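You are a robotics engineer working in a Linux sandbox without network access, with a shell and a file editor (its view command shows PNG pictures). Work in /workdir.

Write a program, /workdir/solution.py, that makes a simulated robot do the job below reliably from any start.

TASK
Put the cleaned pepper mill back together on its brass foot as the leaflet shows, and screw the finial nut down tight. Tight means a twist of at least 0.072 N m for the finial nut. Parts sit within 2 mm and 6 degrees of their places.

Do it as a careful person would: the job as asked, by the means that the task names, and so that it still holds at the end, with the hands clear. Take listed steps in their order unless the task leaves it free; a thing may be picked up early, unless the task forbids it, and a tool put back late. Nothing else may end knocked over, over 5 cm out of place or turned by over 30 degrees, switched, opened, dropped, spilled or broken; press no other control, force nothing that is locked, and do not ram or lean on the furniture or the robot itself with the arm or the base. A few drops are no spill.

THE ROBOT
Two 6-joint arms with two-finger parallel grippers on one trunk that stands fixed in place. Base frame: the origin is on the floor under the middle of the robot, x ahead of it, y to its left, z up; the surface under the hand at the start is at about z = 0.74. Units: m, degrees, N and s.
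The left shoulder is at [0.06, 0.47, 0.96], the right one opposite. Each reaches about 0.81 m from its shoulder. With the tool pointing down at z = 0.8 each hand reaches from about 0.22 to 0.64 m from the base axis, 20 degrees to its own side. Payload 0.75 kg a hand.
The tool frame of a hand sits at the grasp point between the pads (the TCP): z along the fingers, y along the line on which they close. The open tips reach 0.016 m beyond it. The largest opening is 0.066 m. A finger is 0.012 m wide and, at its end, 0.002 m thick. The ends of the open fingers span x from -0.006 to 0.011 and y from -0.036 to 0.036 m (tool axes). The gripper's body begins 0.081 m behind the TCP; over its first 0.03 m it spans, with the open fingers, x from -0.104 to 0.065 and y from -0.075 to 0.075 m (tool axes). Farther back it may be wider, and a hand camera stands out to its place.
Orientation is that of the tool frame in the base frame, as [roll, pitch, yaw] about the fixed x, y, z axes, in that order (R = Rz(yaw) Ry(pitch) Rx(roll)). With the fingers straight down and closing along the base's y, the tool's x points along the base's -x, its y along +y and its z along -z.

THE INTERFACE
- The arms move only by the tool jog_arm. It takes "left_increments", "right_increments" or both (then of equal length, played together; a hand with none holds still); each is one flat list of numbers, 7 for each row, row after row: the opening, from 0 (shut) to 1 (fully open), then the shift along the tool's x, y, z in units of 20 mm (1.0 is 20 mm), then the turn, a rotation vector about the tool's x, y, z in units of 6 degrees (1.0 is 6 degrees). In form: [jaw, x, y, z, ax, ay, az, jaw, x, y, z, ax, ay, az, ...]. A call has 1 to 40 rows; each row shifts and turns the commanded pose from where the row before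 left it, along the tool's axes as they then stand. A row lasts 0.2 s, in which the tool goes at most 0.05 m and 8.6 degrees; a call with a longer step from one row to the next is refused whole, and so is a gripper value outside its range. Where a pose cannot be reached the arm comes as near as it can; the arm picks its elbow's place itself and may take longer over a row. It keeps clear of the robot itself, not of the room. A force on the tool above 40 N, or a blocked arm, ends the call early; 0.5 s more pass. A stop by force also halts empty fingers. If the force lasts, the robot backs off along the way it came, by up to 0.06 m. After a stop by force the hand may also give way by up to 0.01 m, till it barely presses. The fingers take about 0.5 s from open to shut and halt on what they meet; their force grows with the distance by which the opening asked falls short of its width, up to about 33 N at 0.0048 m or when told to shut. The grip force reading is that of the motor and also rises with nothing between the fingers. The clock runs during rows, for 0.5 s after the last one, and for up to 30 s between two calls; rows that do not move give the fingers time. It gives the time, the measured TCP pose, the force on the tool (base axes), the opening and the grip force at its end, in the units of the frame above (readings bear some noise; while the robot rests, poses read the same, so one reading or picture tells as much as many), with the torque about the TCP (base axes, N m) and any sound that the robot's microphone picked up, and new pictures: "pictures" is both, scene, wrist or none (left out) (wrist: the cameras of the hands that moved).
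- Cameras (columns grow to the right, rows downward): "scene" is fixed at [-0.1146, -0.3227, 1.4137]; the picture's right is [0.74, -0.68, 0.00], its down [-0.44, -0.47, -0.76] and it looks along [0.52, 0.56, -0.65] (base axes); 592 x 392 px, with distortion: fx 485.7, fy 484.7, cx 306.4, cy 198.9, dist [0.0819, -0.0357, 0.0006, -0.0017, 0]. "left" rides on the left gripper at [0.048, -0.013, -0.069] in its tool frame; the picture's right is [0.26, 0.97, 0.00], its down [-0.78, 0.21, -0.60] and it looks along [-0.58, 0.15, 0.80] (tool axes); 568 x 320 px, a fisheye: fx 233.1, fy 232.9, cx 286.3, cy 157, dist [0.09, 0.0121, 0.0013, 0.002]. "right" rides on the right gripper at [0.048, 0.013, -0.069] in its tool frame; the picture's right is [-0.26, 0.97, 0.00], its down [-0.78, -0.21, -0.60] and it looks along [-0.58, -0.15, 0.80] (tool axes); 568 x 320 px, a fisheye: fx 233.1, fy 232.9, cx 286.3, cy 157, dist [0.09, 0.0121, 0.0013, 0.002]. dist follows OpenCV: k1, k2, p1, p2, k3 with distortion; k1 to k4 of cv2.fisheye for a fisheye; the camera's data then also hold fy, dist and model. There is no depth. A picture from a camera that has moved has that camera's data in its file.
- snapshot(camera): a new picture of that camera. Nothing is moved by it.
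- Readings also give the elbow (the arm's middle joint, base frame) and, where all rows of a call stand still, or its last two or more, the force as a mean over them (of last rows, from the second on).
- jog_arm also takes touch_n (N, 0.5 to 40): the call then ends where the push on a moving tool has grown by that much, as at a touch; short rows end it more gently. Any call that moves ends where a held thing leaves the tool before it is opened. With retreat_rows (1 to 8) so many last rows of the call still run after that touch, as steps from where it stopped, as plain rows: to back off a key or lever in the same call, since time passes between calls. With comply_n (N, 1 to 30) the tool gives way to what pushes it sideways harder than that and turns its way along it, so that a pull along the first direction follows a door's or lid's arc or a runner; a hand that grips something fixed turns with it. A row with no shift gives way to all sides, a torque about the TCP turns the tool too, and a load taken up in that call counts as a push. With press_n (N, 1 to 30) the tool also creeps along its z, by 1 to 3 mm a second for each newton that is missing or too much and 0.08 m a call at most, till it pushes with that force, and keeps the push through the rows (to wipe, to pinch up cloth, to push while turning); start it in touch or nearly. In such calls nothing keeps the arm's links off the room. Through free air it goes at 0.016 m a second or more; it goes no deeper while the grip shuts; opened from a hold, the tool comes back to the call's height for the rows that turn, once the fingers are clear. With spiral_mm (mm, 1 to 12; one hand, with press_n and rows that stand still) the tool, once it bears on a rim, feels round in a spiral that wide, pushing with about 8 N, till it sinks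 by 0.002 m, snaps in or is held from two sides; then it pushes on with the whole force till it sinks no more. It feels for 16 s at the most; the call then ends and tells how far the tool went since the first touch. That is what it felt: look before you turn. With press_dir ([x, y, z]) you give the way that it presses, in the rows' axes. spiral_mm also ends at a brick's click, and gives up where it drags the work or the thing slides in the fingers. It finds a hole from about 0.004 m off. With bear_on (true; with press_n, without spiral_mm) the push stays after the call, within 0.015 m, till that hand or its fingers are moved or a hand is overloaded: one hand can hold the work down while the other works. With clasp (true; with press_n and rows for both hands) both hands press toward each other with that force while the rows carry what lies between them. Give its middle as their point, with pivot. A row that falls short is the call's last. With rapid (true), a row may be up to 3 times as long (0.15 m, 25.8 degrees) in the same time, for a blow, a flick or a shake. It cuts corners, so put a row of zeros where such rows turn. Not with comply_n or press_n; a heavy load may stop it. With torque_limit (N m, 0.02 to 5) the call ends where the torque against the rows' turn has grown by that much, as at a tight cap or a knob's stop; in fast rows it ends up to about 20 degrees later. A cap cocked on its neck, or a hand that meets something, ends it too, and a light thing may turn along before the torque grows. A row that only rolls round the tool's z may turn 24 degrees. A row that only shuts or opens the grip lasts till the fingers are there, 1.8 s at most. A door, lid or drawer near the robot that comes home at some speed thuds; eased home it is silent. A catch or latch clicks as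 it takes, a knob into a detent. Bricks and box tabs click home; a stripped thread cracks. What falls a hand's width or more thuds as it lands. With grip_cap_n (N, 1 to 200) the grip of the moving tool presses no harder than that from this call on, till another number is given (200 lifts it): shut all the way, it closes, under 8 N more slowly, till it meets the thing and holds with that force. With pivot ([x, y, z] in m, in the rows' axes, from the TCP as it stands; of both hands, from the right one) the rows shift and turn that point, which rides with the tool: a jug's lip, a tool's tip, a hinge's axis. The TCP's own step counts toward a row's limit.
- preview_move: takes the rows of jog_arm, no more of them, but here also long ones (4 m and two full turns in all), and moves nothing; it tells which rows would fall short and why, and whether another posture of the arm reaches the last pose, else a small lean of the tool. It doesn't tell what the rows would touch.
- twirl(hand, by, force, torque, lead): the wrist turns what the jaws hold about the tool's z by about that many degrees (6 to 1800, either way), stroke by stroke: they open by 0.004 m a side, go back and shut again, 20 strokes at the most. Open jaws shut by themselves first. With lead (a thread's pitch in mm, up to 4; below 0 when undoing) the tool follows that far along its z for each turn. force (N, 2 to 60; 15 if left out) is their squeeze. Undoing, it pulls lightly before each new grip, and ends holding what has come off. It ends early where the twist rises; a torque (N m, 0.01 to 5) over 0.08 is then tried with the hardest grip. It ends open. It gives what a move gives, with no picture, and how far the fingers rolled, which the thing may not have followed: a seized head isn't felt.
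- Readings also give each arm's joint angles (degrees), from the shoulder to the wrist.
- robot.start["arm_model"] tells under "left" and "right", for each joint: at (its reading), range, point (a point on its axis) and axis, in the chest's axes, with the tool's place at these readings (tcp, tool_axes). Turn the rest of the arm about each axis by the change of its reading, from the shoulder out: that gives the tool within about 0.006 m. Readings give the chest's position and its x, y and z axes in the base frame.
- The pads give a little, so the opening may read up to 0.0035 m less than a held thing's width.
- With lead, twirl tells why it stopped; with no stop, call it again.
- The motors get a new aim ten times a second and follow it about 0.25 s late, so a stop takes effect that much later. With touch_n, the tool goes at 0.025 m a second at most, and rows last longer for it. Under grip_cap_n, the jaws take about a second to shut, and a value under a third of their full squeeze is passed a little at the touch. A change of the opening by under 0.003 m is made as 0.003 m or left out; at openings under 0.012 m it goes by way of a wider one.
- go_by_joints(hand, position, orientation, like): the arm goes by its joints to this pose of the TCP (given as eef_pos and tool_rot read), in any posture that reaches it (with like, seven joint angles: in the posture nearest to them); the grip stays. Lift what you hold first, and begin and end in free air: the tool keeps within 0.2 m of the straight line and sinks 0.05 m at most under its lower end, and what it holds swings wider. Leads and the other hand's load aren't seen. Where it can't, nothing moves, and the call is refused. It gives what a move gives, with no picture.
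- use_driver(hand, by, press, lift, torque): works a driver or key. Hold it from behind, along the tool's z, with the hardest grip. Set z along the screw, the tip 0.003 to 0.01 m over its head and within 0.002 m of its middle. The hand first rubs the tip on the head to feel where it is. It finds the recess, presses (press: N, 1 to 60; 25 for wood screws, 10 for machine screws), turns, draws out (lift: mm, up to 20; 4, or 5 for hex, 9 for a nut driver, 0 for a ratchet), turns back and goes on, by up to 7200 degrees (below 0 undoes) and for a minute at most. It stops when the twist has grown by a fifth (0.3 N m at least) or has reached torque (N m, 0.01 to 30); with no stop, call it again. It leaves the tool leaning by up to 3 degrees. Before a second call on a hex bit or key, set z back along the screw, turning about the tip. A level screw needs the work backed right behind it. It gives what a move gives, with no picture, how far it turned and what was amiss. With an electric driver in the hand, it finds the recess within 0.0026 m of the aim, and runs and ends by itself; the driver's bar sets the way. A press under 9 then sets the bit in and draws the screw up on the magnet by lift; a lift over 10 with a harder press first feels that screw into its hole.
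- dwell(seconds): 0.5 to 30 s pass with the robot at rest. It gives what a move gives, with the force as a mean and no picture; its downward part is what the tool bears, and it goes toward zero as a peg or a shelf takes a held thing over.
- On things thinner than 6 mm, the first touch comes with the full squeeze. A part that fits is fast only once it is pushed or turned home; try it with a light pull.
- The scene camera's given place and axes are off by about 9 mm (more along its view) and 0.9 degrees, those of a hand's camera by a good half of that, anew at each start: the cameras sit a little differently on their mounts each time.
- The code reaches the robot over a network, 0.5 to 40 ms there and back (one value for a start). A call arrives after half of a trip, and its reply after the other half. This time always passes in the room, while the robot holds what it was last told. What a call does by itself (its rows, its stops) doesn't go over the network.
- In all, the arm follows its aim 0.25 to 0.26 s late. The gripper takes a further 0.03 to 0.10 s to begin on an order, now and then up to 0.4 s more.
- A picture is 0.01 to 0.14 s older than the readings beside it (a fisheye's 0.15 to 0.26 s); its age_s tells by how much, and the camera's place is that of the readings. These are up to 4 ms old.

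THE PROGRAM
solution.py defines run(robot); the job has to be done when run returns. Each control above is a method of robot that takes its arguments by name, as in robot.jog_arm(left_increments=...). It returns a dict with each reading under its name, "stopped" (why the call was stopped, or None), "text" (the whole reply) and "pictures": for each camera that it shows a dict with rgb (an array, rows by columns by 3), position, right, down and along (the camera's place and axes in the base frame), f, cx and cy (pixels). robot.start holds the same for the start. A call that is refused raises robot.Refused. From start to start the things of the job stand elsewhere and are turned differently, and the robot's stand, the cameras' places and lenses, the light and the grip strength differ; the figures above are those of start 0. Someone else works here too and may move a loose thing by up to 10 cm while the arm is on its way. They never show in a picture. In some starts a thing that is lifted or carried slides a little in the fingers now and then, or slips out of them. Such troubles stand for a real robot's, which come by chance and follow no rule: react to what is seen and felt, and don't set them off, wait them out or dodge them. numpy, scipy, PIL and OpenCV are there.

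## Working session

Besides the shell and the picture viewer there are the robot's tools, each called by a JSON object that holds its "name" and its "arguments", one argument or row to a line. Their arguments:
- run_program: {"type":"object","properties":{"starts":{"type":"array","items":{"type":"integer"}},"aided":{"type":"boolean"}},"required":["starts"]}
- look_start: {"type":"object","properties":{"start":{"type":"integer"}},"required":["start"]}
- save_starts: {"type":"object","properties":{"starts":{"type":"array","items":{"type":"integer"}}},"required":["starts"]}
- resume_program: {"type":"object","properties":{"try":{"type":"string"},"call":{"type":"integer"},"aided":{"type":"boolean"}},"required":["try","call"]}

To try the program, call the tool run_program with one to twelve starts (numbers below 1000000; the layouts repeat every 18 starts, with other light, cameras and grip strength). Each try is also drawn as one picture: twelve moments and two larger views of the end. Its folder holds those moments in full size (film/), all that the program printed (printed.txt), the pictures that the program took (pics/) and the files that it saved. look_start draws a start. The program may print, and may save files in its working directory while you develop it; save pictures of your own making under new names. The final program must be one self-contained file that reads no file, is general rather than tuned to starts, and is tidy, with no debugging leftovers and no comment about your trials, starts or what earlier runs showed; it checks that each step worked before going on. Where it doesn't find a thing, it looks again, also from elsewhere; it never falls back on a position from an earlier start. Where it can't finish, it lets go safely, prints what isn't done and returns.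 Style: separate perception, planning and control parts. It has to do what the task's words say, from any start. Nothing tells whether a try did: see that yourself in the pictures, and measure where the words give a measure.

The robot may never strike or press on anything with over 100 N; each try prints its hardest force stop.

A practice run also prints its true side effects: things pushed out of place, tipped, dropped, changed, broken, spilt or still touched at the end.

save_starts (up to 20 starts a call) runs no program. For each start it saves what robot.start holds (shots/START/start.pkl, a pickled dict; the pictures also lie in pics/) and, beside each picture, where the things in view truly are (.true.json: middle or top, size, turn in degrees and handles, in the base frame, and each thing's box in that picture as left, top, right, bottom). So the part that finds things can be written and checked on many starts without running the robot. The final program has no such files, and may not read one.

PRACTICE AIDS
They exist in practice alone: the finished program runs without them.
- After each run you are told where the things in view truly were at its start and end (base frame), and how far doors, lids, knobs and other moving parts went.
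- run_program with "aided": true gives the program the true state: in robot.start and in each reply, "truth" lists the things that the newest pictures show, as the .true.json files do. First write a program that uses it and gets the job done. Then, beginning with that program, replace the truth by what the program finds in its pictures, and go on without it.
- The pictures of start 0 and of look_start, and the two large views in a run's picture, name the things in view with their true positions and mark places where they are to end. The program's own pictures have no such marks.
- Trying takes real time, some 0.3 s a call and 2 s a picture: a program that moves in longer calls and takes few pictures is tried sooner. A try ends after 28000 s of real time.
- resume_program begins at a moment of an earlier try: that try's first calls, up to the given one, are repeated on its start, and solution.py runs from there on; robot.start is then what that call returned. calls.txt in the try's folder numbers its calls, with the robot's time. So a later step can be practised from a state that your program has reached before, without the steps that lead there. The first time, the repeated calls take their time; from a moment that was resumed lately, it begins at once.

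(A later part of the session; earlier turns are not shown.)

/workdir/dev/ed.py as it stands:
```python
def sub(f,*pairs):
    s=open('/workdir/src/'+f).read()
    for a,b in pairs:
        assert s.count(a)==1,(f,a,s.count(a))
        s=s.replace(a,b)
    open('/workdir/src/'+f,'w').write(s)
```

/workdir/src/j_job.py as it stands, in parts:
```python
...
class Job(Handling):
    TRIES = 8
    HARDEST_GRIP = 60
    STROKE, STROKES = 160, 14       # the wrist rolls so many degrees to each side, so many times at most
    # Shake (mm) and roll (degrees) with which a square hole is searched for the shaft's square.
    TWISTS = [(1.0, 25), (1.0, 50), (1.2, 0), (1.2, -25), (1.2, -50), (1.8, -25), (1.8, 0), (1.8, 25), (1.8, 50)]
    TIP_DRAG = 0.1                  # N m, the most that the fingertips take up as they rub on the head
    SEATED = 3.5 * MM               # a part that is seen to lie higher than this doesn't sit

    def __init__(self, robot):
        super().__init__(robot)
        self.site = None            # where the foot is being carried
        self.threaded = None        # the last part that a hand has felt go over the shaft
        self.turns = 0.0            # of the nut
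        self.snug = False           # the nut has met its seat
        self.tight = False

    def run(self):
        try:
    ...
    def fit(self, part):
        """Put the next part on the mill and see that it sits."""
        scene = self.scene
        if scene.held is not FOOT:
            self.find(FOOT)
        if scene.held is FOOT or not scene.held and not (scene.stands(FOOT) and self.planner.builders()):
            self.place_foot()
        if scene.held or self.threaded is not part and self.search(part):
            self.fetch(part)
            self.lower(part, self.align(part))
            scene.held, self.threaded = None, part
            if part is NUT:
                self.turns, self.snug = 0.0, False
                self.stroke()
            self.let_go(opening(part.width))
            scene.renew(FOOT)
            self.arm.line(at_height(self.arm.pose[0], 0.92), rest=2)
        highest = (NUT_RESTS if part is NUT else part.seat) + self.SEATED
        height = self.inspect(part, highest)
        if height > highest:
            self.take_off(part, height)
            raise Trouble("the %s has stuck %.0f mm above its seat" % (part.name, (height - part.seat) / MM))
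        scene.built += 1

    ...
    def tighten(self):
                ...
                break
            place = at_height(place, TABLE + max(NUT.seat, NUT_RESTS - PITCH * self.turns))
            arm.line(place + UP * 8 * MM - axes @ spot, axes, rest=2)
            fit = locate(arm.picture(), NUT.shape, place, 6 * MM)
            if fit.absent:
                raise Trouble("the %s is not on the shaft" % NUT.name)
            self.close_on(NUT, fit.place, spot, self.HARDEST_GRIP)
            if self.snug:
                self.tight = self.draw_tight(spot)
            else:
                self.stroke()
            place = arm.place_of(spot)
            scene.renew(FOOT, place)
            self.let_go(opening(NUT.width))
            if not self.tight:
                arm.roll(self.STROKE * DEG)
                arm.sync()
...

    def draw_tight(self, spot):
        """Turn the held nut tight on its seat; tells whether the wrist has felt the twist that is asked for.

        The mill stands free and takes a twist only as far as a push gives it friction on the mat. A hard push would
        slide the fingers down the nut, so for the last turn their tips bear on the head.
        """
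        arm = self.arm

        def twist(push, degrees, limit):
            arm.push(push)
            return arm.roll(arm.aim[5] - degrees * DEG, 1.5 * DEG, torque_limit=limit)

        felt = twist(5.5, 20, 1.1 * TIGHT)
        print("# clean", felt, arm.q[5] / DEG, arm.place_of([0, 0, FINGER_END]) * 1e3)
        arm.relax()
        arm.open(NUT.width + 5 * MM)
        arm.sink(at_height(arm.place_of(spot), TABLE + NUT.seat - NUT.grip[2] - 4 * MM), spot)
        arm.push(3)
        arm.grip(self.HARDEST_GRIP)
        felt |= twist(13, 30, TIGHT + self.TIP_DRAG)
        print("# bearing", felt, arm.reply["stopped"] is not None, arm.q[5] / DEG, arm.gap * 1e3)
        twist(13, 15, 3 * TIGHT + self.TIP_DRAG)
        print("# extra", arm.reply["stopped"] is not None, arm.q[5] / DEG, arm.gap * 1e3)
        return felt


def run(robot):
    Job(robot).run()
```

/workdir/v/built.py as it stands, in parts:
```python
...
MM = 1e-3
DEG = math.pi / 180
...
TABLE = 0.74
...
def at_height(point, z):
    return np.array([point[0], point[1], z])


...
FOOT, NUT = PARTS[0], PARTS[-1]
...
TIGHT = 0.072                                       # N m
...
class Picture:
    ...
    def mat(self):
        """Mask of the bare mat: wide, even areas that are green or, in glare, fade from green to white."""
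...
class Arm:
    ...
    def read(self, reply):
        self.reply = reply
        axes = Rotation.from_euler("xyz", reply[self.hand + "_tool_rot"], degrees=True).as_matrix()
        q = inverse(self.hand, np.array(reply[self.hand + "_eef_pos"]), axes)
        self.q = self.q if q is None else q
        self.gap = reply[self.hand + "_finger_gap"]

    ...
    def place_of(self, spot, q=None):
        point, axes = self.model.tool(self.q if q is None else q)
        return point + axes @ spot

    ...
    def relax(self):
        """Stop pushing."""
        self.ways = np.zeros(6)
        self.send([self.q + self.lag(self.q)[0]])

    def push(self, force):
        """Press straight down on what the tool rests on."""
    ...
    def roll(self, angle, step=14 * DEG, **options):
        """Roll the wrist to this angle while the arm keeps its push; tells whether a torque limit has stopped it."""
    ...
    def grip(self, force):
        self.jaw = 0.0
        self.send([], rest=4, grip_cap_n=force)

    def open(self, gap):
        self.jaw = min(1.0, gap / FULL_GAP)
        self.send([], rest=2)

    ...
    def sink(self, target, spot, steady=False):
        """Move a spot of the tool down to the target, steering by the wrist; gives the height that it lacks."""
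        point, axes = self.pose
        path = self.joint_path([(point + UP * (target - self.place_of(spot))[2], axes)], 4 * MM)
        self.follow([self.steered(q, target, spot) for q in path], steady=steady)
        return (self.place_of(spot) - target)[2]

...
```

```bash
cd /workdir; cat src/i_handling.py; cat src/b_parts.py
```

```text
from h_arm import *
# =====================================================================
# Control: looking, taking and setting down
# =====================================================================

# Poses (x, y, z, yaw and tilt in degrees) from which the hands' cameras cover the table.
VIEWS = {"left": [(0.36, 0.38, 0.95, 45, -10), (0.44, 0.36, 0.96, 30, -5), (0.44, 0.22, 0.95, 45, -10),
                  (0.44, 0.12, 0.95, -45, 10), (0.37, 0.05, 0.95, 45, -10), (0.28, 0.05, 0.94, 0, -10),
                  (0.26, 0.22, 0.97, 0, -10), (0.36, 0.28, 0.93, -85, -10)],
         "right": [(0.38, -0.14, 0.95, -60, -10), (0.44, -0.12, 0.96, -30, -10), (0.26, -0.04, 0.95, 0, -10),
                   (0.38, -0.05, 0.95, 20, 15), (0.44, -0.14, 0.97, 45, -10), (0.36, -0.14, 0.93, 85, -10)]}


class Handling:
    """Works with one arm at a time, while the other one is parked."""

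    GRIP_FORCE = 22

    def __init__(self, robot):
        self.arms = {hand: Arm(robot, hand) for hand in HANDS}
        models = {hand: arm.model for hand, arm in self.arms.items()}
        self.scene = Scene(models)
        self.planner = Planner(self.scene, models)
        self.arm = None         # the arm at work
        self.hold = None        # the stance in which it has taken scene.held

    # ----- moving about

    def use(self, hand):
        if self.arm is not self.arms[hand]:
            self.park()
            self.arm = self.arms[hand]
        return self.arm

    def park(self):
        if self.arm:
            self.go(PARKING[self.arm.hand], DOWN)
            self.arm = None

    def go(self, point, axes):
        load = self.scene.held and np.array([self.load().min(0), self.load().max(0)])
        *way, goal = self.planner.route(self.arm.hand, *self.arm.pose, point, axes, load)
        self.arm.move(way)
        self.arm.sync()
        self.check_hold()
        self.arm.move([goal], rest=2)
        self.check_hold()

    def load(self):
        """Points round the held part, in tool axes."""
        body = self.scene.body(self.scene.held)
        return self.hold.spot + cylinder(-UP * 2 * MM, body.radius + 2 * MM, body.height + 3 * MM) @ self.hold.axes

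    def still_held(self):
        return self.arm.gap > self.scene.body(self.scene.held).thinnest * 0.6

    def check_hold(self):
        if self.scene.held and not self.still_held():
            raise Trouble("the %s has left the fingers" % self.scene.held.name)

    def recover(self):
        """After a trouble, get the hand up into free air and see how things stand."""
        arm = self.arm
        if not arm:
            return
        arm.relax()
        if self.scene.held and not self.still_held():
            self.scene.lose(self.scene.held)
            self.scene.held = None
        if not self.scene.held:
            arm.open(max(arm.gap, 0.02) + 0.012)
        point, axes = arm.pose
        arm.move([(corner, axes) for corner in self.planner.way_out(arm.hand, point, axes)], step=0.01)
        arm.sync()
        self.look()

    # ----- looking

    def survey(self):
        """Look the whole table over, which also calibrates the arms and their cameras."""
        for arm in self.arms.values():
            arm.sync()
            arm.line(PARKING[arm.hand], DOWN, step=0.04)
        pictures = []
        for hand, arm in self.arms.items():
            for *point, yaw, tilt in VIEWS[hand]:
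                arm.line(np.array(point), tool_axes(yaw * DEG, tilt * DEG), step=0.04, rest=2)
                pictures.append(arm.picture())
            fingers = [pictures[-1]]
            for gap in (0.046, 0.03, 0.017):
                arm.open(gap)
                fingers.append(arm.picture())
            arm.model.mount_at = arm.model.mount_at + find_mount(fingers)[0]
            arm.model.set_errors(arm.model.errors)
            arm.jaw = 1.0
            arm.move([(at_height(arm.pose[0], 0.97), arm.pose[1]), (PARKING[hand], DOWN)], step=0.04)
        for picture in pictures:
            picture.settle()
        self.scene.first_sight(pictures)

    def look(self):
        picture = self.arm.picture()
        if self.scene.held:
            picture = picture.without([picture.from_tool(self.load())])
        self.scene.observe(picture)
        return picture

    def search(self, part):
        """Look the mat over, outward from the hand, if a part's place isn't known; tells whether it is known then."""
        scene = self.scene
        if part not in scene.marks:
            scene.lose(part)
            height = TRAVEL_HEIGHT - TABLE if scene.held or FOOT not in scene.marks else 0.11
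            for place in self.planner.lookouts(self.arm.pose[0] if self.arm else PARKING["left"]):
                hands = [self.arm.hand] if scene.held else HANDS
                if self.view(hands, place, 0.02, height, 1) and part in scene.marks:
                    break
        return part in scene.marks

    def view(self, hands, place, aside, height, count):
        """Pictures of a place from up to `count` sides, by the hand that gets most of them."""
        views = {hand: self.planner.views(hand, place, aside, height)[:count] for hand in hands}
        hand = max(hands, key=lambda hand: (len(views[hand]), self.arms[hand] is self.arm))
        pictures = []
        for point, axes in views[hand]:
            self.use(hand).jaw = 0.0 if self.scene.held else 1.0
            self.go(point, axes)
            pictures.append(self.look())
        return pictures

    def find(self, part):
        if not self.search(part):
            raise Trouble("the %s is not to be seen" % part.name)

    def examine(self, part):
        """Look closely at how a part lies that may have fallen."""
        height = FINGER_END + 0.03 + (SHAFT_TOP if part is FOOT else max(2 * part.radius, part.height))
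        pictures = self.view(HANDS, self.scene.place(part), 0.045, height, 3)
        if not pictures:
            raise Trouble("no hand gets near the %s" % part.name)
        self.scene.judge(pictures, part)

    def sight(self, part, expected):
        """Where a part stands that should be close below the hand."""
        fit = self.scene.verify(self.look(), part)
        if fit.absent or norm(fit.place - expected) > 8 * MM:
            raise Trouble("the %s is not where it was" % part.name)
        return fit.place

    # ----- taking and setting down

    def take(self, part, stance):
        arm, axes, body = self.use(stance.hand), stance.axes, self.scene.body(part)
        arm.jaw = stance.gap / FULL_GAP
        self.planner.failures.append(stance)
        self.go(stance.point + UP * 0.05, axes)
        place = self.sight(part, stance.point + axes @ stance.spot)
        arm.line(place + UP * 0.014 - axes @ stance.spot, axes, step=0.012, rest=2)
        place = self.sight(part, place)
        self.scene.doubt(part)
        self.close_on(body, place, stance.spot)
        self.planner.failures.pop()
        self.scene.unsure.discard(part)
        del self.scene.marks[part]
        self.lift(part, place, stance, 0.05)

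    def close_on(self, body, place, spot, force=GRIP_FORCE):
        """From a little above, bring the open fingers round a part and grip it."""
        arm = self.arm
        target, end = place + body.grip, spot + arm.pose[1].T @ body.grip
        arm.trim(target, end, 1.2 * MM, 2)
        lack = arm.sink(target + UP * 3 * MM, end) + 3 * MM
        for _ in range(4):
            if 1.2 * MM < lack < 8 * MM:
                lack = arm.sink(target, end, steady=True)
        if lack > 3 * MM:
            raise Trouble("the fingers don't get down round the %s" % body.name)
        if lack < -2 * MM:
            arm.relax()
        arm.trim(target, end, 0.8 * MM)
        arm.grip(force)
        if abs(arm.gap - body.width) > 3 * MM if body in PARTS else arm.gap < 0.7 * body.thinnest:
            raise Trouble("the fingers have missed the %s" % body.name)

    def lift(self, part, place, stance, height):
        """See how a gripped part sits in the fingers and lift it."""
        arm = self.arm
        point, axes = arm.pose
        spot = axes.T @ (locate(arm.picture(), self.scene.body(part).shape, place, 3 * MM).place - point)
        self.scene.held, self.hold = part, replace(stance, point=point, spot=spot)
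        out = np.array([max(0, TRUNK + 6 * MM + self.scene.body(part).radius - place[0]), 0, 0])
        arm.move([(point + out + UP * 5 * MM, axes), (point + out + UP * height, axes)], step=0.01)
        self.check_hold()

    def set_down(self, stance):
        arm, part = self.arm, self.scene.held
        body = self.scene.body(part)
        self.planner.failures.append(stance)
        self.go(stance.point + UP * 0.05, stance.axes)
        arm.line(stance.point + UP * 0.01, stance.axes, step=0.012)
        arm.sink(at_height(arm.place_of(stance.spot), TABLE - 3 * MM), stance.spot)
        self.check_hold()
        self.planner.failures.pop()
        self.scene.renew(part, arm.place_of(stance.spot))
        if body is not part:
            self.scene.doubt(part)
        self.let_go(stance.gap)
        arm.line(arm.pose[0] + UP * 0.05, step=0.012, rest=2)
        self.look()

    def let_go(self, gap):
        self.scene.held = None
        self.arm.relax()
        self.arm.open(gap)

    def stand_up(self, part):
        """See to it that a part stands upright at a known place, unless it is held upright."""
        scene, planner = self.scene, self.planner
        for _ in range(6):
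            if not scene.held:
                self.find(part)
                if part in scene.unsure:
                    self.examine(part)
            if part not in scene.fallen:
                return
            fallen = scene.fallen[part]
            if not scene.held:
                self.take(part, planner.fallen_grasp(fallen) or planner.any_grasp(part))
            across = abs(self.hold.axes[:, 1] @ fallen.axes[:, 2]) < 0.05
            self.set_down(planner.righting(fallen, self.hold) if across else planner.handover(part, self.hold))
        raise Trouble("the %s doesn't stay upright" % part.name)

    def fetch(self, part):
        """Get a part, upright, into a hand that can put it on the mill."""
        scene, planner = self.scene, self.planner
        for _ in range(4):
            self.stand_up(part)
            if not scene.held:
                self.take(part, planner.grasp(part, scene.place(part), planner.builders()) or planner.any_grasp(part))
            if scene.stands(part) and self.hold.hand in planner.builders() and abs(yaw_and_tilt(self.hold.axes)[1]) < 5 * DEG:
                return
            self.set_down(planner.handover(part, self.hold))
        raise Trouble("no building hand gets the %s" % part.name)
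from a_geometry import *
# =====================================================================
# The parts of the mill
# =====================================================================

class Shape:
    """Solids of revolution on one axis, each given by its outline (radius, height), counterclockwise.

    screens: further solids, which only hide
    """

    CELL = 0.1 * MM

    def __init__(self, outlines, screens=(), materials=()):
        self.outlines, self.materials = outlines, materials
        self.radius, self.height = np.concatenate([*outlines, *screens]).max(0)
        self.slimmest = self.radius         # half its least width from above
        solid = np.zeros((int(self.height / self.CELL) + 8, int(self.radius / self.CELL) + 8), np.uint8)
        for outline in [*outlines, *screens]:
            cv2.fillPoly(solid, [np.round(outline / self.CELL).astype(np.int32)], 1)
        self.solid = cv2.erode(solid, np.ones((7, 7), np.uint8)) > 0

    def hides(self, points, eye):
        """Which points, in the shape's axes, it hides from an eye."""
        reach = min(math.hypot(self.height, 2 * self.radius), 0.12)
        sight = (eye - points) / np.linalg.norm(eye - points, axis=1, keepdims=True)
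        path = points[:, None] + sight[:, None] * np.arange(0.5 * MM, reach, 1.2 * MM)[:, None]
        rows = (path[..., 2] / self.CELL).astype(int)
        columns = (np.hypot(path[..., 0], path[..., 1]) / self.CELL).astype(int)
        inside = (rows >= 0) & (rows < self.solid.shape[0]) & (columns < self.solid.shape[1])
        return (self.solid[rows * inside, columns * inside] & inside).any(1)

    def contours(self, eye, spacing):
        """Points and directions of the rims and outlines that an eye sees."""
        away, heading = math.hypot(eye[0], eye[1]), math.atan2(eye[1], eye[0])
        points, directions = [], []
        for outline in self.outlines:
            sides = np.roll(outline, -1, 0) - outline
            normals = np.c_[sides[:, 1], -sides[:, 0]] / np.linalg.norm(sides, axis=1, keepdims=True)
            for (r, z), side, normal, before in zip(outline, sides, normals, np.roll(normals, 1, 0)):
                angles = np.linspace(0, 2 * math.pi, int(2 * math.pi * r / spacing), endpoint=False)
                faces = [n[0] * (away * np.cos(angles - heading) - r) + n[1] * (eye[2] - z) > 0 for n in (normal, before)]
                angles = angles[faces[0] | faces[1] if normal @ before < 0.6 else faces[0] ^ faces[1]]
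                points.append(np.c_[r * np.cos(angles), r * np.sin(angles), np.full(len(angles), z)])
                directions.append(np.c_[-np.sin(angles), np.cos(angles), np.zeros(len(angles))])
                graze = normal[0] * r - normal[1] * (eye[2] - z)
                if normal[0] > 0 and abs(graze) < normal[0] * away:
                    count = max(1, round(norm(side) * away / norm(eye) / spacing))
                    along = (r, z) + side * ((np.arange(count) + 0.5) / count)[:, None]
                    for angle in heading + math.acos(graze / (normal[0] * away)) * np.array([-1, 1]):
                        spread = np.array([[math.cos(angle), math.sin(angle), 0], [0, 0, 1]])
                        points.append(along @ spread)
                        directions.append(np.tile(side @ spread / norm(side), (count, 1)))
        points, directions = np.concatenate(points), np.concatenate(directions)
        seen = ~self.hides(points, eye)
        return points[seen], directions[seen]


class Part:
    """A part of the mill, standing upright. The numbers are given in mm and degrees.

    seat: height of its underside over the table in the finished mill
    grip: height of the fingers' ends over its underside when it is held
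    width: the gripper's reading then
    waist: the height at which it is best gripped when it has fallen over
    tilts: at which it can lie then
    keyed: its hole is square like the shaft
    two_sided: it is the same both ways up
    """

    def __init__(self, name, material, seat, grip, width, waist, tilts, outline, keyed=False, two_sided=False):
        self.name, self.material, self.tilts, self.keyed, self.two_sided = name, material, tilts, keyed, two_sided
        self.seat, self.grip, self.width, self.waist = seat * MM, np.array([0, 0, grip * MM]), width * MM, waist * MM
        self.outline = np.array(outline, float) * MM
        self.shape = Shape([self.outline], materials={material})
        self.radius, self.height = self.shape.radius, self.shape.height
        self.lowest_grip, self.thinnest = self.grip[2], self.width

    def span(self, direction):
        return self.width

    def lies(self):
        """All the ways in which the part may rest on the table."""
        headings = range(0, 180 if self.two_sided else 360, 15)
        return [self] + [Fallen(self, tilt * DEG, heading * DEG) for tilt in self.tilts for heading in (headings if tilt < 180 else [0])]


class Fallen:
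    """A part that lies on the table, tipped by `tilt` toward `heading`; it serves as its own shape.

    Its place is the point of the table under its middle, and `grip` leads from there to its waist.
    """

    def __init__(self, part, tilt, heading):
        self.part, self.tilt, self.heading, self.shape = part, tilt, heading, self
        self.name, self.materials = part.name, part.shape.materials
        self.upright = FOOT_AND_SHAFT if part is FOOT else part.shape
        self.axes = rot_z(heading) @ rot_y(tilt)
        radii, heights = np.concatenate(self.upright.outlines).T
        levels = heights * math.cos(tilt) + np.outer([-1, 1], radii * math.sin(tilt))
        self.base = at_height(-self.axes[:, 2] * part.height / 2, -levels.min())
        self.grip = self.base + self.axes[:, 2] * part.waist
        self.width = part.width if part is FOOT else 2 * radii[np.abs(heights - part.waist) < 8 * MM].max()
        self.height, self.radius = np.ptp(levels), math.hypot(part.radius, part.height / 2 * math.sin(tilt))
        self.inverted = tilt > 170 * DEG
        self.slimmest = part.radius if self.inverted else min(part.radius, part.height / 2)
        self.lowest_grip, self.thinnest = max(self.grip[2] - 8 * MM, 2 * MM), min(self.width, 2 * self.slimmest - 6 * MM)

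    def span(self, direction):
        """The width that it takes up along a level direction."""
        radii, heights = np.concatenate(self.upright.outlines).T
        along = self.axes[:, 2] @ direction
        return 2 * (np.abs((heights - self.part.height / 2) * along) + radii * math.sqrt(max(0, 1 - along ** 2))).max()

    def contours(self, eye, spacing):
        points, directions = self.upright.contours((eye - self.base) @ self.axes, spacing)
        return self.base + points @ self.axes.T, directions @ self.axes.T


# How each material's logarithmic colour differs from the mat's (red over green, green over blue, light), and its spread.
MATERIALS = {"brass": ((0.14, 0.25, -0.25), (0.07, 0.11, 0.25)), "wood": ((0.2, 0.03, -0.8), (0.07, 0.04, 0.25)),
             "dark": ((0.025, -0.03, -0.53), (0.03, 0.03, 0.17)), "bright": ((0.085, -0.07, -0.03), (0.035, 0.03, 0.23))}

# In the leaflet's order.
PARTS = [
    Part("mill foot", "brass", 0, 98, 6, 85, [103],
         [(0, 0), (30, 0), (31.3, 7.5), (29, 12), (19, 12), (19, 17), (16.5, 17), (16.5, 12), (0, 12)]),
    Part("cone burr", "dark", 12, 5, 21.2, 5.5, [90, 110, 180], [(3.6, 0), (11, 0), (10.4, 8), (7.5, 17), (3.6, 17)], keyed=True),
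    Part("ring burr", "dark", 12, 4.5, 31.1, 6.6, [90], [(12.5, 0), (15.7, 0), (15.7, 13.4), (12.5, 13.4)], two_sided=True),
    Part("spring", "bright", 29, 5, 12.7, 7.6, [90], [(5.4, 0), (6.8, 0), (6.8, 15.3), (5.4, 15.3)], two_sided=True),
    Part("shaft guide", "bright", 45, 2.5, 36.1, 3.9, [90], [(4.6, 0), (18.5, 0), (18.5, 7.7), (4.6, 7.7)], two_sided=True),
    Part("tall barrel", "wood", 12, 35, 50.4, 18, [96, 180],
         [(19.4, 0), (27.7, 0), (28.1, 10.7), (25.9, 21.3), (24.6, 31.7), (25.3, 41.5), (23, 41.7), (23, 47.4), (19.4, 47.4)]),
    Part("brass band", "brass", 54, 3.5, 52.7, 5.6, [90],
         [(23, 0), (26.3, 0), (26.3, 11.3), (23, 11.3)], two_sided=True),
    Part("short barrel", "wood", 60.5, 13, 54, 21, [84, 180],
         [(13.7, 0), (22.6, 0), (22.6, 4.3), (25.1, 4.3), (24.9, 16), (27, 22.5), (26.9, 28.8), (13.7, 28.8)]),
    Part("drive plate", "bright", 90, 5, 16.7, 1, [180],
         [(3.6, 0), (19.5, 0), (19.5, 2), (8.7, 2), (8.8, 11.3), (3.6, 11.3)], keyed=True),
    Part("mill head", "wood", 91, 4.5, 55.3, 6, [180],
         [(4.5, 12), (10, 12), (10, 1), (21, 1), (21, 0), (26.8, 0), (28.4, 4), (27.1, 18), (22.3, 26.4), (13, 31), (4.5, 31.5)]),
    Part("finial nut", "brass", 123, 7, 21, 12, [86],
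         [(0, 8), (2.6, 8), (2.6, 0), (8.6, 0), (8.6, 2.3), (6.5, 4.5), (10.7, 7.3), (10.7, 16), (4.3, 20), (0, 20)]),
]
FOOT, NUT = PARTS[0], PARTS[-1]
SHAFT_SQUARE, SHAFT_TOP = 121 * MM, 134 * MM        # heights at which the square shaft and its threaded tip end
NUT_RESTS, PITCH = 128 * MM, 0.8 * MM               # the nut's height before its thread takes, and its way per turn
NUT_TURNS = (NUT_RESTS - NUT.seat) / PITCH
TIGHT = 0.072                                       # N m
FOOT_AND_SHAFT = Shape([FOOT.outline, np.array([(0, 12), (3.5, 12), (3.5, 121), (2.5, 122), (2.5, 134), (0, 134)]) * MM])


@functools.cache
def mill_shape(count):
    """The mill with its first `count` parts in place."""
    return Shape([part.outline + [0, part.seat] for part in PARTS[:count]], materials={part.material for part in PARTS[:count]})
```

```bash
cd /workdir/dev; cat ed.py; python - <<'E'
from ed import sub
import re
s=open('/workdir/src/j_job.py').read()
i=s.index('    def draw_tight'); j=s.index('\n\ndef run(robot)')
new='''    def draw_tight(self, spot):
        """Turn the held nut on against its seat, and note whether the wrist feels the twist that is asked for.

        The mill stands free and takes a twist only as far as a push gives it friction on the mat. Such a push would
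        slide the fingers down the nut, so their tips are set on the head first.
        """
        arm = self.arm
        arm.relax()
        arm.open(NUT.width + 5 * MM)
        arm.sink(at_height(arm.place_of(spot), TABLE + NUT.seat - NUT.grip[2] - 4 * MM), spot)
        arm.push(3)
        arm.grip(self.HARDEST_GRIP)
        end = arm.aim[5] - self.PULL * DEG

        def twist(limit):
            arm.push(14)
            return arm.roll(end, 1.5 * DEG, torque_limit=limit + self.TIP_DRAG)

        self.felt.append(twist(TIGHT))
        print("# pull", self.felt, (arm.q[5] - end) / DEG, arm.gap * 1e3)
        if self.felt[-1]:
            twist(4 * TIGHT)
'''
s=s[:i]+new+s[j:]
open('/workdir/src/j_job.py','w').write(s)
sub('j_job.py',
('''    TIP_DRAG = 0.1                  # N m''','''    PULL = 50                       # degrees by which the wrist rolls with one grip once the nut is on its seat
    TIP_DRAG = 0.12                 # N m'''),
('''        self.tight = False

    def run(self):''','''        self.felt = []              # for each pull since then, whether the wrist has felt the full twist

    @property
    def tight(self):
        """The pads and the mat yield under the twist, so a few more pulls follow the first one that has reached it."""
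        return sum(self.felt) >= 3 or any(self.felt[:-3])

    def run(self):'''),
('''self.turns, self.snug = 0.0, False''','''self.turns, self.snug, self.felt = 0.0, False, []'''),
('''                self.tight = self.draw_tight(spot)''','''                self.draw_tight(spot)'''),
)
E
cd /workdir; python dev/build.py; cat dev/wrap.py; cat dev/build.py
```

```text
def sub(f,*pairs):
    s=open('/workdir/src/'+f).read()
    for a,b in pairs:
        assert s.count(a)==1,(f,a,s.count(a))
        s=s.replace(a,b)
    open('/workdir/src/'+f,'w').write(s)
"""development wrapper: logs calls, pictures and truth around the real program"""
import sys,pickle,traceback,glob,os,json;sys.path[:0]=['/workdir/dev']
import numpy as np
np.set_printoptions(precision=1,suppress=True,linewidth=200)
SKIP={'run','call','go','insist','_send','_picture','g','<lambda>','<module>','follow','move','send','picture','main','<listcomp>','resume','f'}
class Counted:
    def __init__(s,r,n=0): s.r=r;s.n=n;s.start=r.start;s.Refused=r.Refused
    def __getattr__(s,k):
        def f(**a): s.n+=1;return getattr(s.r,k)(**a)
        return f
def dump(G,job,robot,name):
    class P(pickle.Pickler):
        def persistent_id(s,o):
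            if isinstance(o,G['Part']): return o.name
            if o is robot: return 'robot'
    P(open('state_%s_%d.pkl'%(name.replace(' ',''),robot.n),'wb')).dump(job)
def load(G,robot,path):
    class U(pickle.Unpickler):
        def persistent_load(s,i): return robot if i=='robot' else [p for p in G['PARTS'] if p.name==i][0]
    return U(open(path,'rb')).load()
cur={}
def install(G,robot):
    LOG=[];Arm=G['Arm'];Job=G['Job'];cur['log']=LOG
    def where():
        return '/'.join(f.name for f in traceback.extract_stack()[:-2] if f.filename=='prog.py' and f.name not in SKIP)
    send=Arm.send;picture=Arm.picture;init=Job.__init__
    def _init(s,*a): init(s,*a);cur['job']=s
    def _send(s,*a,**k):
        try: return send(s,*a,**k)
        finally:
            j=cur['job'];r=s.reply
            LOG.append(dict(k='move',w=where(),h=s.hand,t=r['time'],n=robot.n,aim=s.aim,q=s.q,gap=s.gap,pose=s.pose,f=r[s.hand+'_ft_force'],mf=r.get(s.hand+'_mean force'),tq=r[s.hand+'_ft_torque'],built=j.scene.built,held=j.scene.held and j.scene.held.name,spot=j.hold and j.hold.spot))
            x=[l[:110] for l in r['text'].split('\n') if not l.startswith(('time','left_','right_','chest','left joints','right joints','stops so far'))]
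            if x: print('  ! %.0f'%r['time'],where(),x)
    def _picture(s):
        got={}
        class R:
            def snapshot(_,**k): got.update(robot.snapshot(**k));return got
        s.robot=R()
        try: p=picture(s)
        finally: s.robot=robot
        j=cur['job'];d=dict(got['pictures'][s.hand]);d['rgb']=G['cv2'].imencode('.png',d['rgb'])[1]
        tr={t['name']:t for t in got.get('truth',[])}
        LOG.append(dict(k='pic',w=where(),h=s.hand,t=s.reply['time'],n=robot.n,q=s.q,gap=s.gap,data=d,truth=tr,model=(s.model.mount_at,s.model.mount_axes,s.model.errors),built=j.scene.built,held=j.scene.held and j.scene.held.name,spot=j.hold and j.hold.spot,marks={p.name:m.place for p,m in j.scene.marks.items()},fallen={p.name:(f.tilt,f.heading) for p,f in j.scene.fallen.items()},note=cur.get('note')))
        return p
    Arm.send=_send;Arm.picture=_picture;Job.__init__=_init
    side=open('trace.txt','w')
    def now(): return max(A.reply['time'] for A in cur['job'].arms.values())
    def _print(*a):
        t=' '.join(map(str,a));print('%.0f'%now(),t,file=side,flush=True)
        if not t.startswith(('turns','#')): print('%.0f'%now(),t,flush=True)
    G['print']=_print
    def trace(name,save=False):
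        f=getattr(Job,name)
        def g(s,*a,**k):
            d=[x.name if hasattr(x,'name') else '%s yaw %.0f tilt %.0f room %.0f at %s'%(x.hand,*np.degrees(G['yaw_and_tilt'](x.axes)),x.room*1e3,np.round(x.point[:2]*100)) for x in a if hasattr(x,'name') or hasattr(x,'room')]
            if save: dump(G,s,robot,name+str(s.scene.built))
            else: _print('#',name,*d)
            return f(s,*a,**k)
        setattr(Job,name,g)
    for n in ('take','set_down','align','take_off','examine'):
        if hasattr(Job,n): trace(n)
    for n in ('fit','tighten','recover','place_foot'):
        if hasattr(Job,n): trace(n,True)
    return LOG
def go(path,robot,main=None,state=None):
    import types;m=types.ModuleType('prog');sys.modules['prog']=m;G=m.__dict__
    src=open(path).read();open('prog.py','w').write(src)
    robot=Counted(robot,int(state[:-4].split('_')[-1]) if state else 0)
    exec(compile(src,'prog.py','exec'),G);LOG=install(G,robot)
    try:
        if state: cur['job']=load(G,robot,state);main(G,cur['job'])
        elif main: main(G,robot)
        else: G['run'](robot)
    except Exception as e: print('ENDED',repr(e),[(f.name,f.lineno) for f in traceback.extract_tb(e.__traceback__)[-4:]])
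    finally:
        pickle.dump(LOG,open('log.pkl','wb'));print('calls',robot.n)
import glob,re,sys
parts=[re.sub(r'\Afrom \w+ import \*\n','',open(f).read()).strip('\n') for f in sorted(glob.glob('/workdir/src/*.py'))]
open('/workdir/v/built.py','w').write('\n\n\n'.join(parts)+'\n')
if 'final' in sys.argv: open('/workdir/solution.py','w').write(re.sub(r'(?m)^ *print\("# .*\n','',open('/workdir/v/built.py').read()))
else: open('/workdir/solution.py','w').write("import sys;sys.path.insert(0,'/workdir/dev')\nimport wrap\ndef run(robot): wrap.go('/workdir/v/built.py',robot)\n")
```

```bash
cd /workdir; cat dev/h1.py; ls runs | tail -5; cat src/a_geometry.py src/c_pictures.py
```

```text
import sys,pickle,numpy as np
np.set_printoptions(precision=2,suppress=True,linewidth=200)
sys.path.insert(0,'/workdir/dev')
L=pickle.load(open('/workdir/runs/%s/log.pkl'%sys.argv[1],'rb'))
t0=float(sys.argv[2])
for e in L:
    if e['t']<t0: continue
    if e['k']=='pic':
        tr=e['truth']
        print('%.0f PIC'%e['t'],{k[:6]:(np.round(np.array(v['centre'])*1e3,1).tolist(),v['yaw'],v['tilt']) for k,v in tr.items() if k in('mill foot','finial nut','mill head')})
    elif 'stroke' in e['w'] or 'draw' in e['w'] or 'grip' in e['w']:
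        p,a=e['pose'];print('%.0f'%e['t'],e['w'][-22:],'q5 %.1f aim %.1f'%(np.degrees(e['q'][5]),np.degrees(e['aim'][5])),'tip',np.round((p+a[:,2]*.016)*1e3,1),'gap %.1f'%(e['gap']*1e3),'f',np.array(e['f']),'tq',np.array(e['tq']))
046_start29
047_start29
048_start31
049_start41
050_start40
import contextlib
import copy
import functools
import itertools
import math
from dataclasses import dataclass, replace

import cv2
import numpy as np
from scipy.spatial.distance import cdist
from scipy.spatial.transform import Rotation

# =====================================================================
# Geometry and kinematics (metres and radians unless a name says otherwise)
# =====================================================================

MM = 1e-3
DEG = math.pi / 180
UP = np.array([0.0, 0.0, 1.0])
DOWN = np.diag([-1.0, 1.0, -1.0])   # tool axes with the fingers straight down
TABLE = 0.74
HANDS = ("left", "right")

SHOULDER = {"left": np.array([0.06, 0.47, 0.96]), "right": np.array([0.06, -0.47, 0.96])}
UPPER_ARM = np.array([0.0596, 0.0, 0.3])
FOREARM = 0.3
WRIST_TO_TCP = 0.1998
FULL_GAP = 0.066
JOINT_LOW = np.array([-175, -104, 2, -175, -105, -175]) * DEG
JOINT_HIGH = np.array([175, 70, 178, 175, 126, 175]) * DEG


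def rot_x(a):
    c, s = math.cos(a), math.sin(a)
    return np.array([[1, 0, 0], [0, c, -s], [0, s, c]])


def rot_y(a):
    c, s = math.cos(a), math.sin(a)
    return np.array([[c, 0, s], [0, 1, 0], [-s, 0, c]])


def rot_z(a):
    c, s = math.cos(a), math.sin(a)
    return np.array([[c, -s, 0], [s, c, 0], [0, 0, 1]])


def rotation(vector):
    return cv2.Rodrigues(np.asarray(vector, float))[0]


def rotation_vector(matrix):
    return Rotation.from_matrix(matrix).as_rotvec()


def wrap(angle, period=2 * math.pi):
    return (angle + period / 2) % period - period / 2


def norm(vector):
    return float(np.linalg.norm(vector))


def at_height(point, z):
    return np.array([point[0], point[1], z])


def tool_axes(yaw, tilt=0.0):
    """Fingers down and closing level, the camera's side turned away from `yaw`, the fingers swung toward it by `tilt`."""
    return rot_z(yaw) @ rot_y(-tilt) @ DOWN


def yaw_and_tilt(axes):
    yaw = math.atan2(-axes[0, 1], axes[1, 1])
    return yaw, math.atan2(axes[0, 2] * math.cos(yaw) + axes[1, 2] * math.sin(yaw), -axes[2, 2])


class Trouble(Exception):
    """A step did not go as planned."""


def forward(hand, q):
    """Tool pose of the nominal arm at joint angles q."""
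    waist = rot_z(-q[0])
    forearm = waist @ rot_y(q[1] + q[2])
    axes = forearm @ rot_z(-q[3]) @ rot_y(q[4]) @ rot_z(-q[5])
    elbow = SHOULDER[hand] + waist @ rot_y(q[1]) @ UPPER_ARM
    return elbow + FOREARM * forearm[:, 2] + WRIST_TO_TCP * axes[:, 2], axes


def inverse(hand, point, axes):
    """Joint angles of the nominal arm (elbow up, wrist bent down); None beyond its reach."""
    w = point - WRIST_TO_TCP * axes[:, 2] - SHOULDER[hand]
    upper, reach = norm(UPPER_ARM), norm(w)
    cosine = (reach ** 2 - upper ** 2 - FOREARM ** 2) / (2 * upper * FOREARM)
    if abs(cosine) >= 1:
        return None
    bend, crank = math.acos(cosine), math.atan2(UPPER_ARM[0], UPPER_ARM[2])
    lead = math.atan2(FOREARM * math.sin(bend), upper + FOREARM * cosine)
    q0, q1, q2 = -math.atan2(w[1], w[0]), math.atan2(math.hypot(w[0], w[1]), w[2]) - lead - crank, bend + crank
    m = (rot_z(-q0) @ rot_y(q1 + q2)).T @ axes
    return np.array([q0, q1, q2, -math.atan2(m[1, 2], m[0, 2]), math.acos(np.clip(m[2, 2], -1, 1)),
                     -math.atan2(m[2, 1], -m[2, 0])])


class ArmModel:
    """An arm's kinematics with the errors that calibration has found in it."""

    FINGERTIPS = np.array([0.005, 0.0, 0.012])
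    # How large the errors may be: joint readings, place and lean of the base, turn and place of the camera.
    SPREAD = np.repeat([2.5 * DEG, 8 * MM, 0.5 * DEG, 0.3 * DEG, 0.4 * MM], [6, 3, 2, 3, 3])

    def __init__(self, hand, mount_at, mount_axes):
        self.hand, self.mount_at, self.mount_axes = hand, mount_at, mount_axes      # the camera's, in tool axes
        self.set_errors(np.zeros(len(self.SPREAD)))

    def set_errors(self, errors):
        self.errors = errors
        self.offsets, self.shift, self.lean = errors[:6], errors[6:9], rotation([*errors[9:11], 0])
        turn = rotation(errors[11:14])
        self.camera_at = self.FINGERTIPS + turn @ (self.mount_at - self.FINGERTIPS) + errors[14:]
        self.camera_axes = turn @ self.mount_axes

    def tool(self, q):
        point, axes = forward(self.hand, q + self.offsets)
        base = SHOULDER[self.hand]
        return base + self.shift + self.lean @ (point - base), self.lean @ axes

    def forearm(self, q):
        """Points along the forearm."""
        point, axes = self.tool(q)
        direction = (rot_z(-q[0]) @ rot_y(q[1] + q[2]))[:, 2]
        return point - WRIST_TO_TCP * axes[:, 2] - np.outer(np.linspace(0, FOREARM, 11), direction)

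    def camera(self, q):
        point, axes = self.tool(q)
        return point + axes @ self.camera_at, axes @ self.camera_axes

    def joints(self, point, axes, margin=1 * DEG):
        """Joint readings that put the tool at a pose; None if it is out of reach."""
        base = SHOULDER[self.hand]
        q = inverse(self.hand, base + self.lean.T @ (point - base - self.shift), self.lean.T @ axes)
        if q is None:
            return None
        q = q - self.offsets
        inside = (q > JOINT_LOW + margin).all() and (q < JOINT_HIGH - margin).all()
        return q if inside and q[2] > 16 * DEG + 3 * margin and q[4] > 11 * DEG + 3 * margin else None

    def polar(self, point):
        """Bearing and distance of a point from the shoulder, seen from above."""
        x, y, _ = point - SHOULDER[self.hand]
        return math.atan2(y, x), math.hypot(x, y)

    def from_polar(self, bearing, distance, z):
        return at_height(SHOULDER[self.hand][:2] + distance * np.array([math.cos(bearing), math.sin(bearing)]), z)
from b_parts import *
# =====================================================================
# Perception: pictures and what can be measured in one
# =====================================================================

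WORK_AREA = np.array([[0.17, -0.40], [0.70, 0.58]])     # where on the table things are looked for
FINGER_END = 0.016                                      # tool z of the fingers' ends

# A finger in tool axes (mm, y from its pad outward): three edges that a hand's camera sees, and its hull.
FINGER_EDGES = np.array([[(1.4, 0, 15.2), (7.2, 0, 15.2)], [(9.8, 3.2, 12.3), (13.9, 12.0, -8.2)],
                         [(-10.3, 2.7, -11.9), (-1.6, 0.2, 12.2)]]) * MM
FINGER_HULL = np.array([(-0.6, 0, 15.2), (9.1, 0, 15.2), (9.2, 2, 15.2), (15.1, 14.5, -14), (19, 23, -30), (20, 45, -45),
                        (12, 75, -60), (-30, 60, -75), (-30, 7, -62), (-18.3, 4.9, -34), (24, 7, -50)]) * MM


def grid(*spans):
    return np.stack(np.meshgrid(*spans, indexing="ij"), -1).reshape(-1, len(spans))


def circle(count):
    angles = np.linspace(0, 2 * math.pi, count, endpoint=False)
    return np.c_[np.cos(angles), np.sin(angles)]


def cylinder(place, radius, height):
    rims = [np.c_[radius * circle(int(radius / MM) + 1), np.full(int(radius / MM) + 1, z)]
            for z in np.linspace(0, height, int(height / 0.012) + 2)]
    return np.concatenate(rims + [rims[-1] * [0.5, 0.5, 1]]) + place


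def sample(image, pixels):
    """The image's values at pixels of any shape; zero outside it."""
    flat = pixels.reshape(-1, 2).astype(np.float32)
    padded = np.resize(flat, (len(flat) // 512 + 1, 512, 2))
    values = cv2.remap(image, padded, None, cv2.INTER_CUBIC)
    return values.reshape(-1, *image.shape[2:])[:len(flat)].reshape(*pixels.shape[:-1], *image.shape[2:])


def climb(score, start, steps, rounds=4):
    """The nearest peak of a score that rates many parameter vectors at once; the steps halve each round."""
    best, moves = np.array(start, float), grid(*[[0, -1, 1]] * len(start)) * steps
    for _ in range(rounds):
        for _ in range(8):
            values = score(best + moves)
            best = best + moves[values.argmax()]
            if values.argmax() == 0:
                break
        moves = moves / 2
    return best, float(values.max())


@dataclass
class Blob:
    pixel: np.ndarray
    pixels: float           # radius in the picture
    radius: float
    colour: np.ndarray      # as in MATERIALS


class Picture:
    """A picture of a hand's fisheye camera, with the readings of the arm that carries it."""

    def __init__(self, data, model, q, gap):
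        self.rgb, self.model, self.q, self.gap = data["rgb"], model, q, gap
        self.focal, self.middle = np.array([data["f"], data["fy"]]), np.array([data["cx"], data["cy"]])
        self.bend = np.r_[np.asarray(data["dist"])[::-1], 1.0]
        self.edge_maps = {}
        self.settle()

    def settle(self):
        """Take the camera's place from the arm's model as it now stands."""
        self.eye, self.axes = self.model.camera(self.q)
        self.tool = self.model.tool(self.q)

    def project(self, points):
        local = (points - self.eye) @ self.axes
        spread = np.hypot(local[..., 0], local[..., 1]) + 1e-12
        angle = np.arctan2(spread, local[..., 2])
        return local[..., :2] * (angle * np.polyval(self.bend, angle ** 2) / spread)[..., None] * self.focal + self.middle

    def rays(self, pixels):
        """Lines of sight in the camera's axes."""
        flat = (pixels - self.middle) / self.focal
        spread = np.hypot(flat[..., 0], flat[..., 1]) + 1e-12
        angles = np.linspace(0, 1.6, 800)
        angle = np.interp(spread, angles * np.polyval(self.bend, angles ** 2), angles)
        return np.concatenate([flat * (np.sin(angle) / spread)[..., None], np.cos(angle)[..., None]], -1)

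    def on_plane(self, pixels, z):
        rays = self.rays(pixels) @ self.axes.T
        return self.eye + rays * ((z - self.eye[2]) / np.minimum(rays[..., 2], -1e-3))[..., None]

    def pixel_size(self, point):
        return norm(point - self.eye) / self.focal[0]

    def from_tool(self, points):
        return self.tool[0] + points @ self.tool[1].T

    def finger(self, points, side):
        return self.from_tool((points + [0, self.gap / 2, 0]) * [1, side, 1])

    def clear(self):
        """Mask of the pixels that show neither a finger nor the lens's rim."""
        mask = np.zeros(self.rgb.shape[:2], np.uint8)
        cv2.circle(mask, tuple(int(v) for v in self.middle), int(1.2 * self.focal[0]), 1, -1)
        for side in (-1, 1):
            cv2.fillConvexPoly(mask, cv2.convexHull(self.project(self.finger(FINGER_HULL, side)).round().astype(np.int32)), 0)
        return cv2.erode(mask, np.ones((5, 5), np.uint8), borderValue=0)

    def without(self, things):
        """This picture less the pixels behind some convex things, each given by points round it."""
        rest = copy.copy(self)
        rest.clear = self.clear.copy()
        for points in things:
            if ((points - self.eye) @ self.axes[:, 2] > 0).all():
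                cv2.fillConvexPoly(rest.clear, cv2.convexHull(self.project(points).round().astype(np.int32)), 0)
        return rest

    def shows(self, points):
        columns, rows = np.moveaxis(self.project(points).round().astype(int), -1, 0)
        return self.clear[rows.clip(0, self.clear.shape[0] - 1), columns.clip(0, self.clear.shape[1] - 1)] > 0

    def edge_map(self, blur):
        """The colour gradient's outer product (xx, xy, yy) at each pixel."""
        if blur not in self.edge_maps:
            smooth = cv2.GaussianBlur(self.rgb.astype(np.float32), (0, 0), blur)
            dx, dy = (cv2.Scharr(smooth, -1, *order, scale=1 / 32) for order in ((1, 0), (0, 1)))
            self.edge_maps[blur] = np.dstack([(dx * dx).mean(2), (dx * dy).mean(2), (dy * dy).mean(2)])
        return self.edge_maps[blur]

    def normals(self, points, directions):
        along = self.project(points + directions * 1e-4) - self.project(points)
        return along[..., ::-1] * [1, -1] / (np.linalg.norm(along, axis=-1, keepdims=True) + 1e-12)

    def edge_strength(self, points, normals, blur=0.6):
        """How plainly an edge with the given normal shows at each point: about 0 for none, 1 for a clear one."""
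        xx, xy, yy = np.moveaxis(sample(self.edge_map(blur), self.project(points)), -1, 0)
        across = xx * normals[:, 0] ** 2 + 2 * xy * normals[:, 0] * normals[:, 1] + yy * normals[:, 1] ** 2
        across = np.sqrt(np.maximum(2 * across - xx - yy, 0))
        return np.log1p(across / 6) / 1.5

    def tones(self):
        return np.log(cv2.GaussianBlur(self.rgb.astype(np.float32), (0, 0), 1.0) + 10)

    def redness(self):
        return self.tones[..., 0] - self.tones[..., 1]

    def table(self):
        """For each pixel, the point of the table at which it looks."""
        rows, columns = self.rgb.shape[:2]
        return self.on_plane(grid(range(rows), range(columns))[:, ::-1], TABLE).reshape(rows, columns, 3)

    def mat(self):
        """Mask of the bare mat: wide, even areas that are green or, in glare, fade from green to white."""
        near = ((self.table[..., :2] > WORK_AREA[0] - 0.05) & (self.table[..., :2] < WORK_AREA[1] + 0.05)).all(2)
        near &= self.clear > 0
        over_red, over_blue, light = -self.redness, self.tones @ [0, 1, -1], self.tones[..., 1]
        green = near & (over_red + over_blue > 0.13) & (over_red > -0.03) & (over_blue > 0.03) & (light > 4)
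        if green.sum() < 500:
            return green
        green = near & (over_red > np.median(over_red[green]) - 0.08) & (over_blue > 0.03) & (light > 4)
        slope = np.sqrt(self.edge_map(1.2)[..., 0] + self.edge_map(1.2)[..., 2])
        even = (slope < 1.5 + 2.5 * np.median(slope[green])) & (green | near & (light > 5.45) & (over_red > -0.02))
        count, labels = cv2.connectedComponents(even.astype(np.uint8), connectivity=4)
        areas = np.linalg.norm(self.table - self.eye, axis=2) ** 2 / self.focal[0] ** 2
        total, greens = (np.bincount(labels[mask], areas[mask], count) for mask in (even, even & green))
        return ((total > 0.05 ** 2) & (greens > 0.15 * total))[labels] & even

    def blobs(self):
        """The patches that stand out from the bare mat."""
        inside = ((self.table[..., :2] > WORK_AREA[0]) & (self.table[..., :2] < WORK_AREA[1])).all(2)
        depth = cv2.distanceTransform((~self.mat & (self.clear > 0)).astype(np.uint8), cv2.DIST_L2, 5)
        depth = cv2.GaussianBlur(depth, (0, 0), 1.0)
        peaks = np.argwhere(inside & (depth > 3) & (depth >= cv2.dilate(depth, np.ones((7, 7)))))
        disc = grid(*[np.linspace(-1, 1, 17)] * 2)
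        found = []
        for row, column in sorted(peaks, key=lambda peak: -depth[tuple(peak)]):
            pixel, radius = np.array([column, row], float), depth[row, column]
            ring = pixel + (1.35 * radius + 5) * circle(32)
            on_mat = sample(self.mat.astype(np.float32), ring) > 0.5
            if on_mat.mean() > 0.35 and all(norm(pixel - blob.pixel) > blob.pixels for blob in found):
                red, green, blue = (sample(self.tones, pixel + radius * disc[np.hypot(*disc.T) <= 1]).mean(0)
                                    - np.median(sample(self.tones, ring[on_mat]), axis=0))
                size = radius * self.pixel_size(self.on_plane(pixel, TABLE + 0.01))
                found.append(Blob(pixel, radius, size, np.array([red - green, green - blue, green])))
        return found
```

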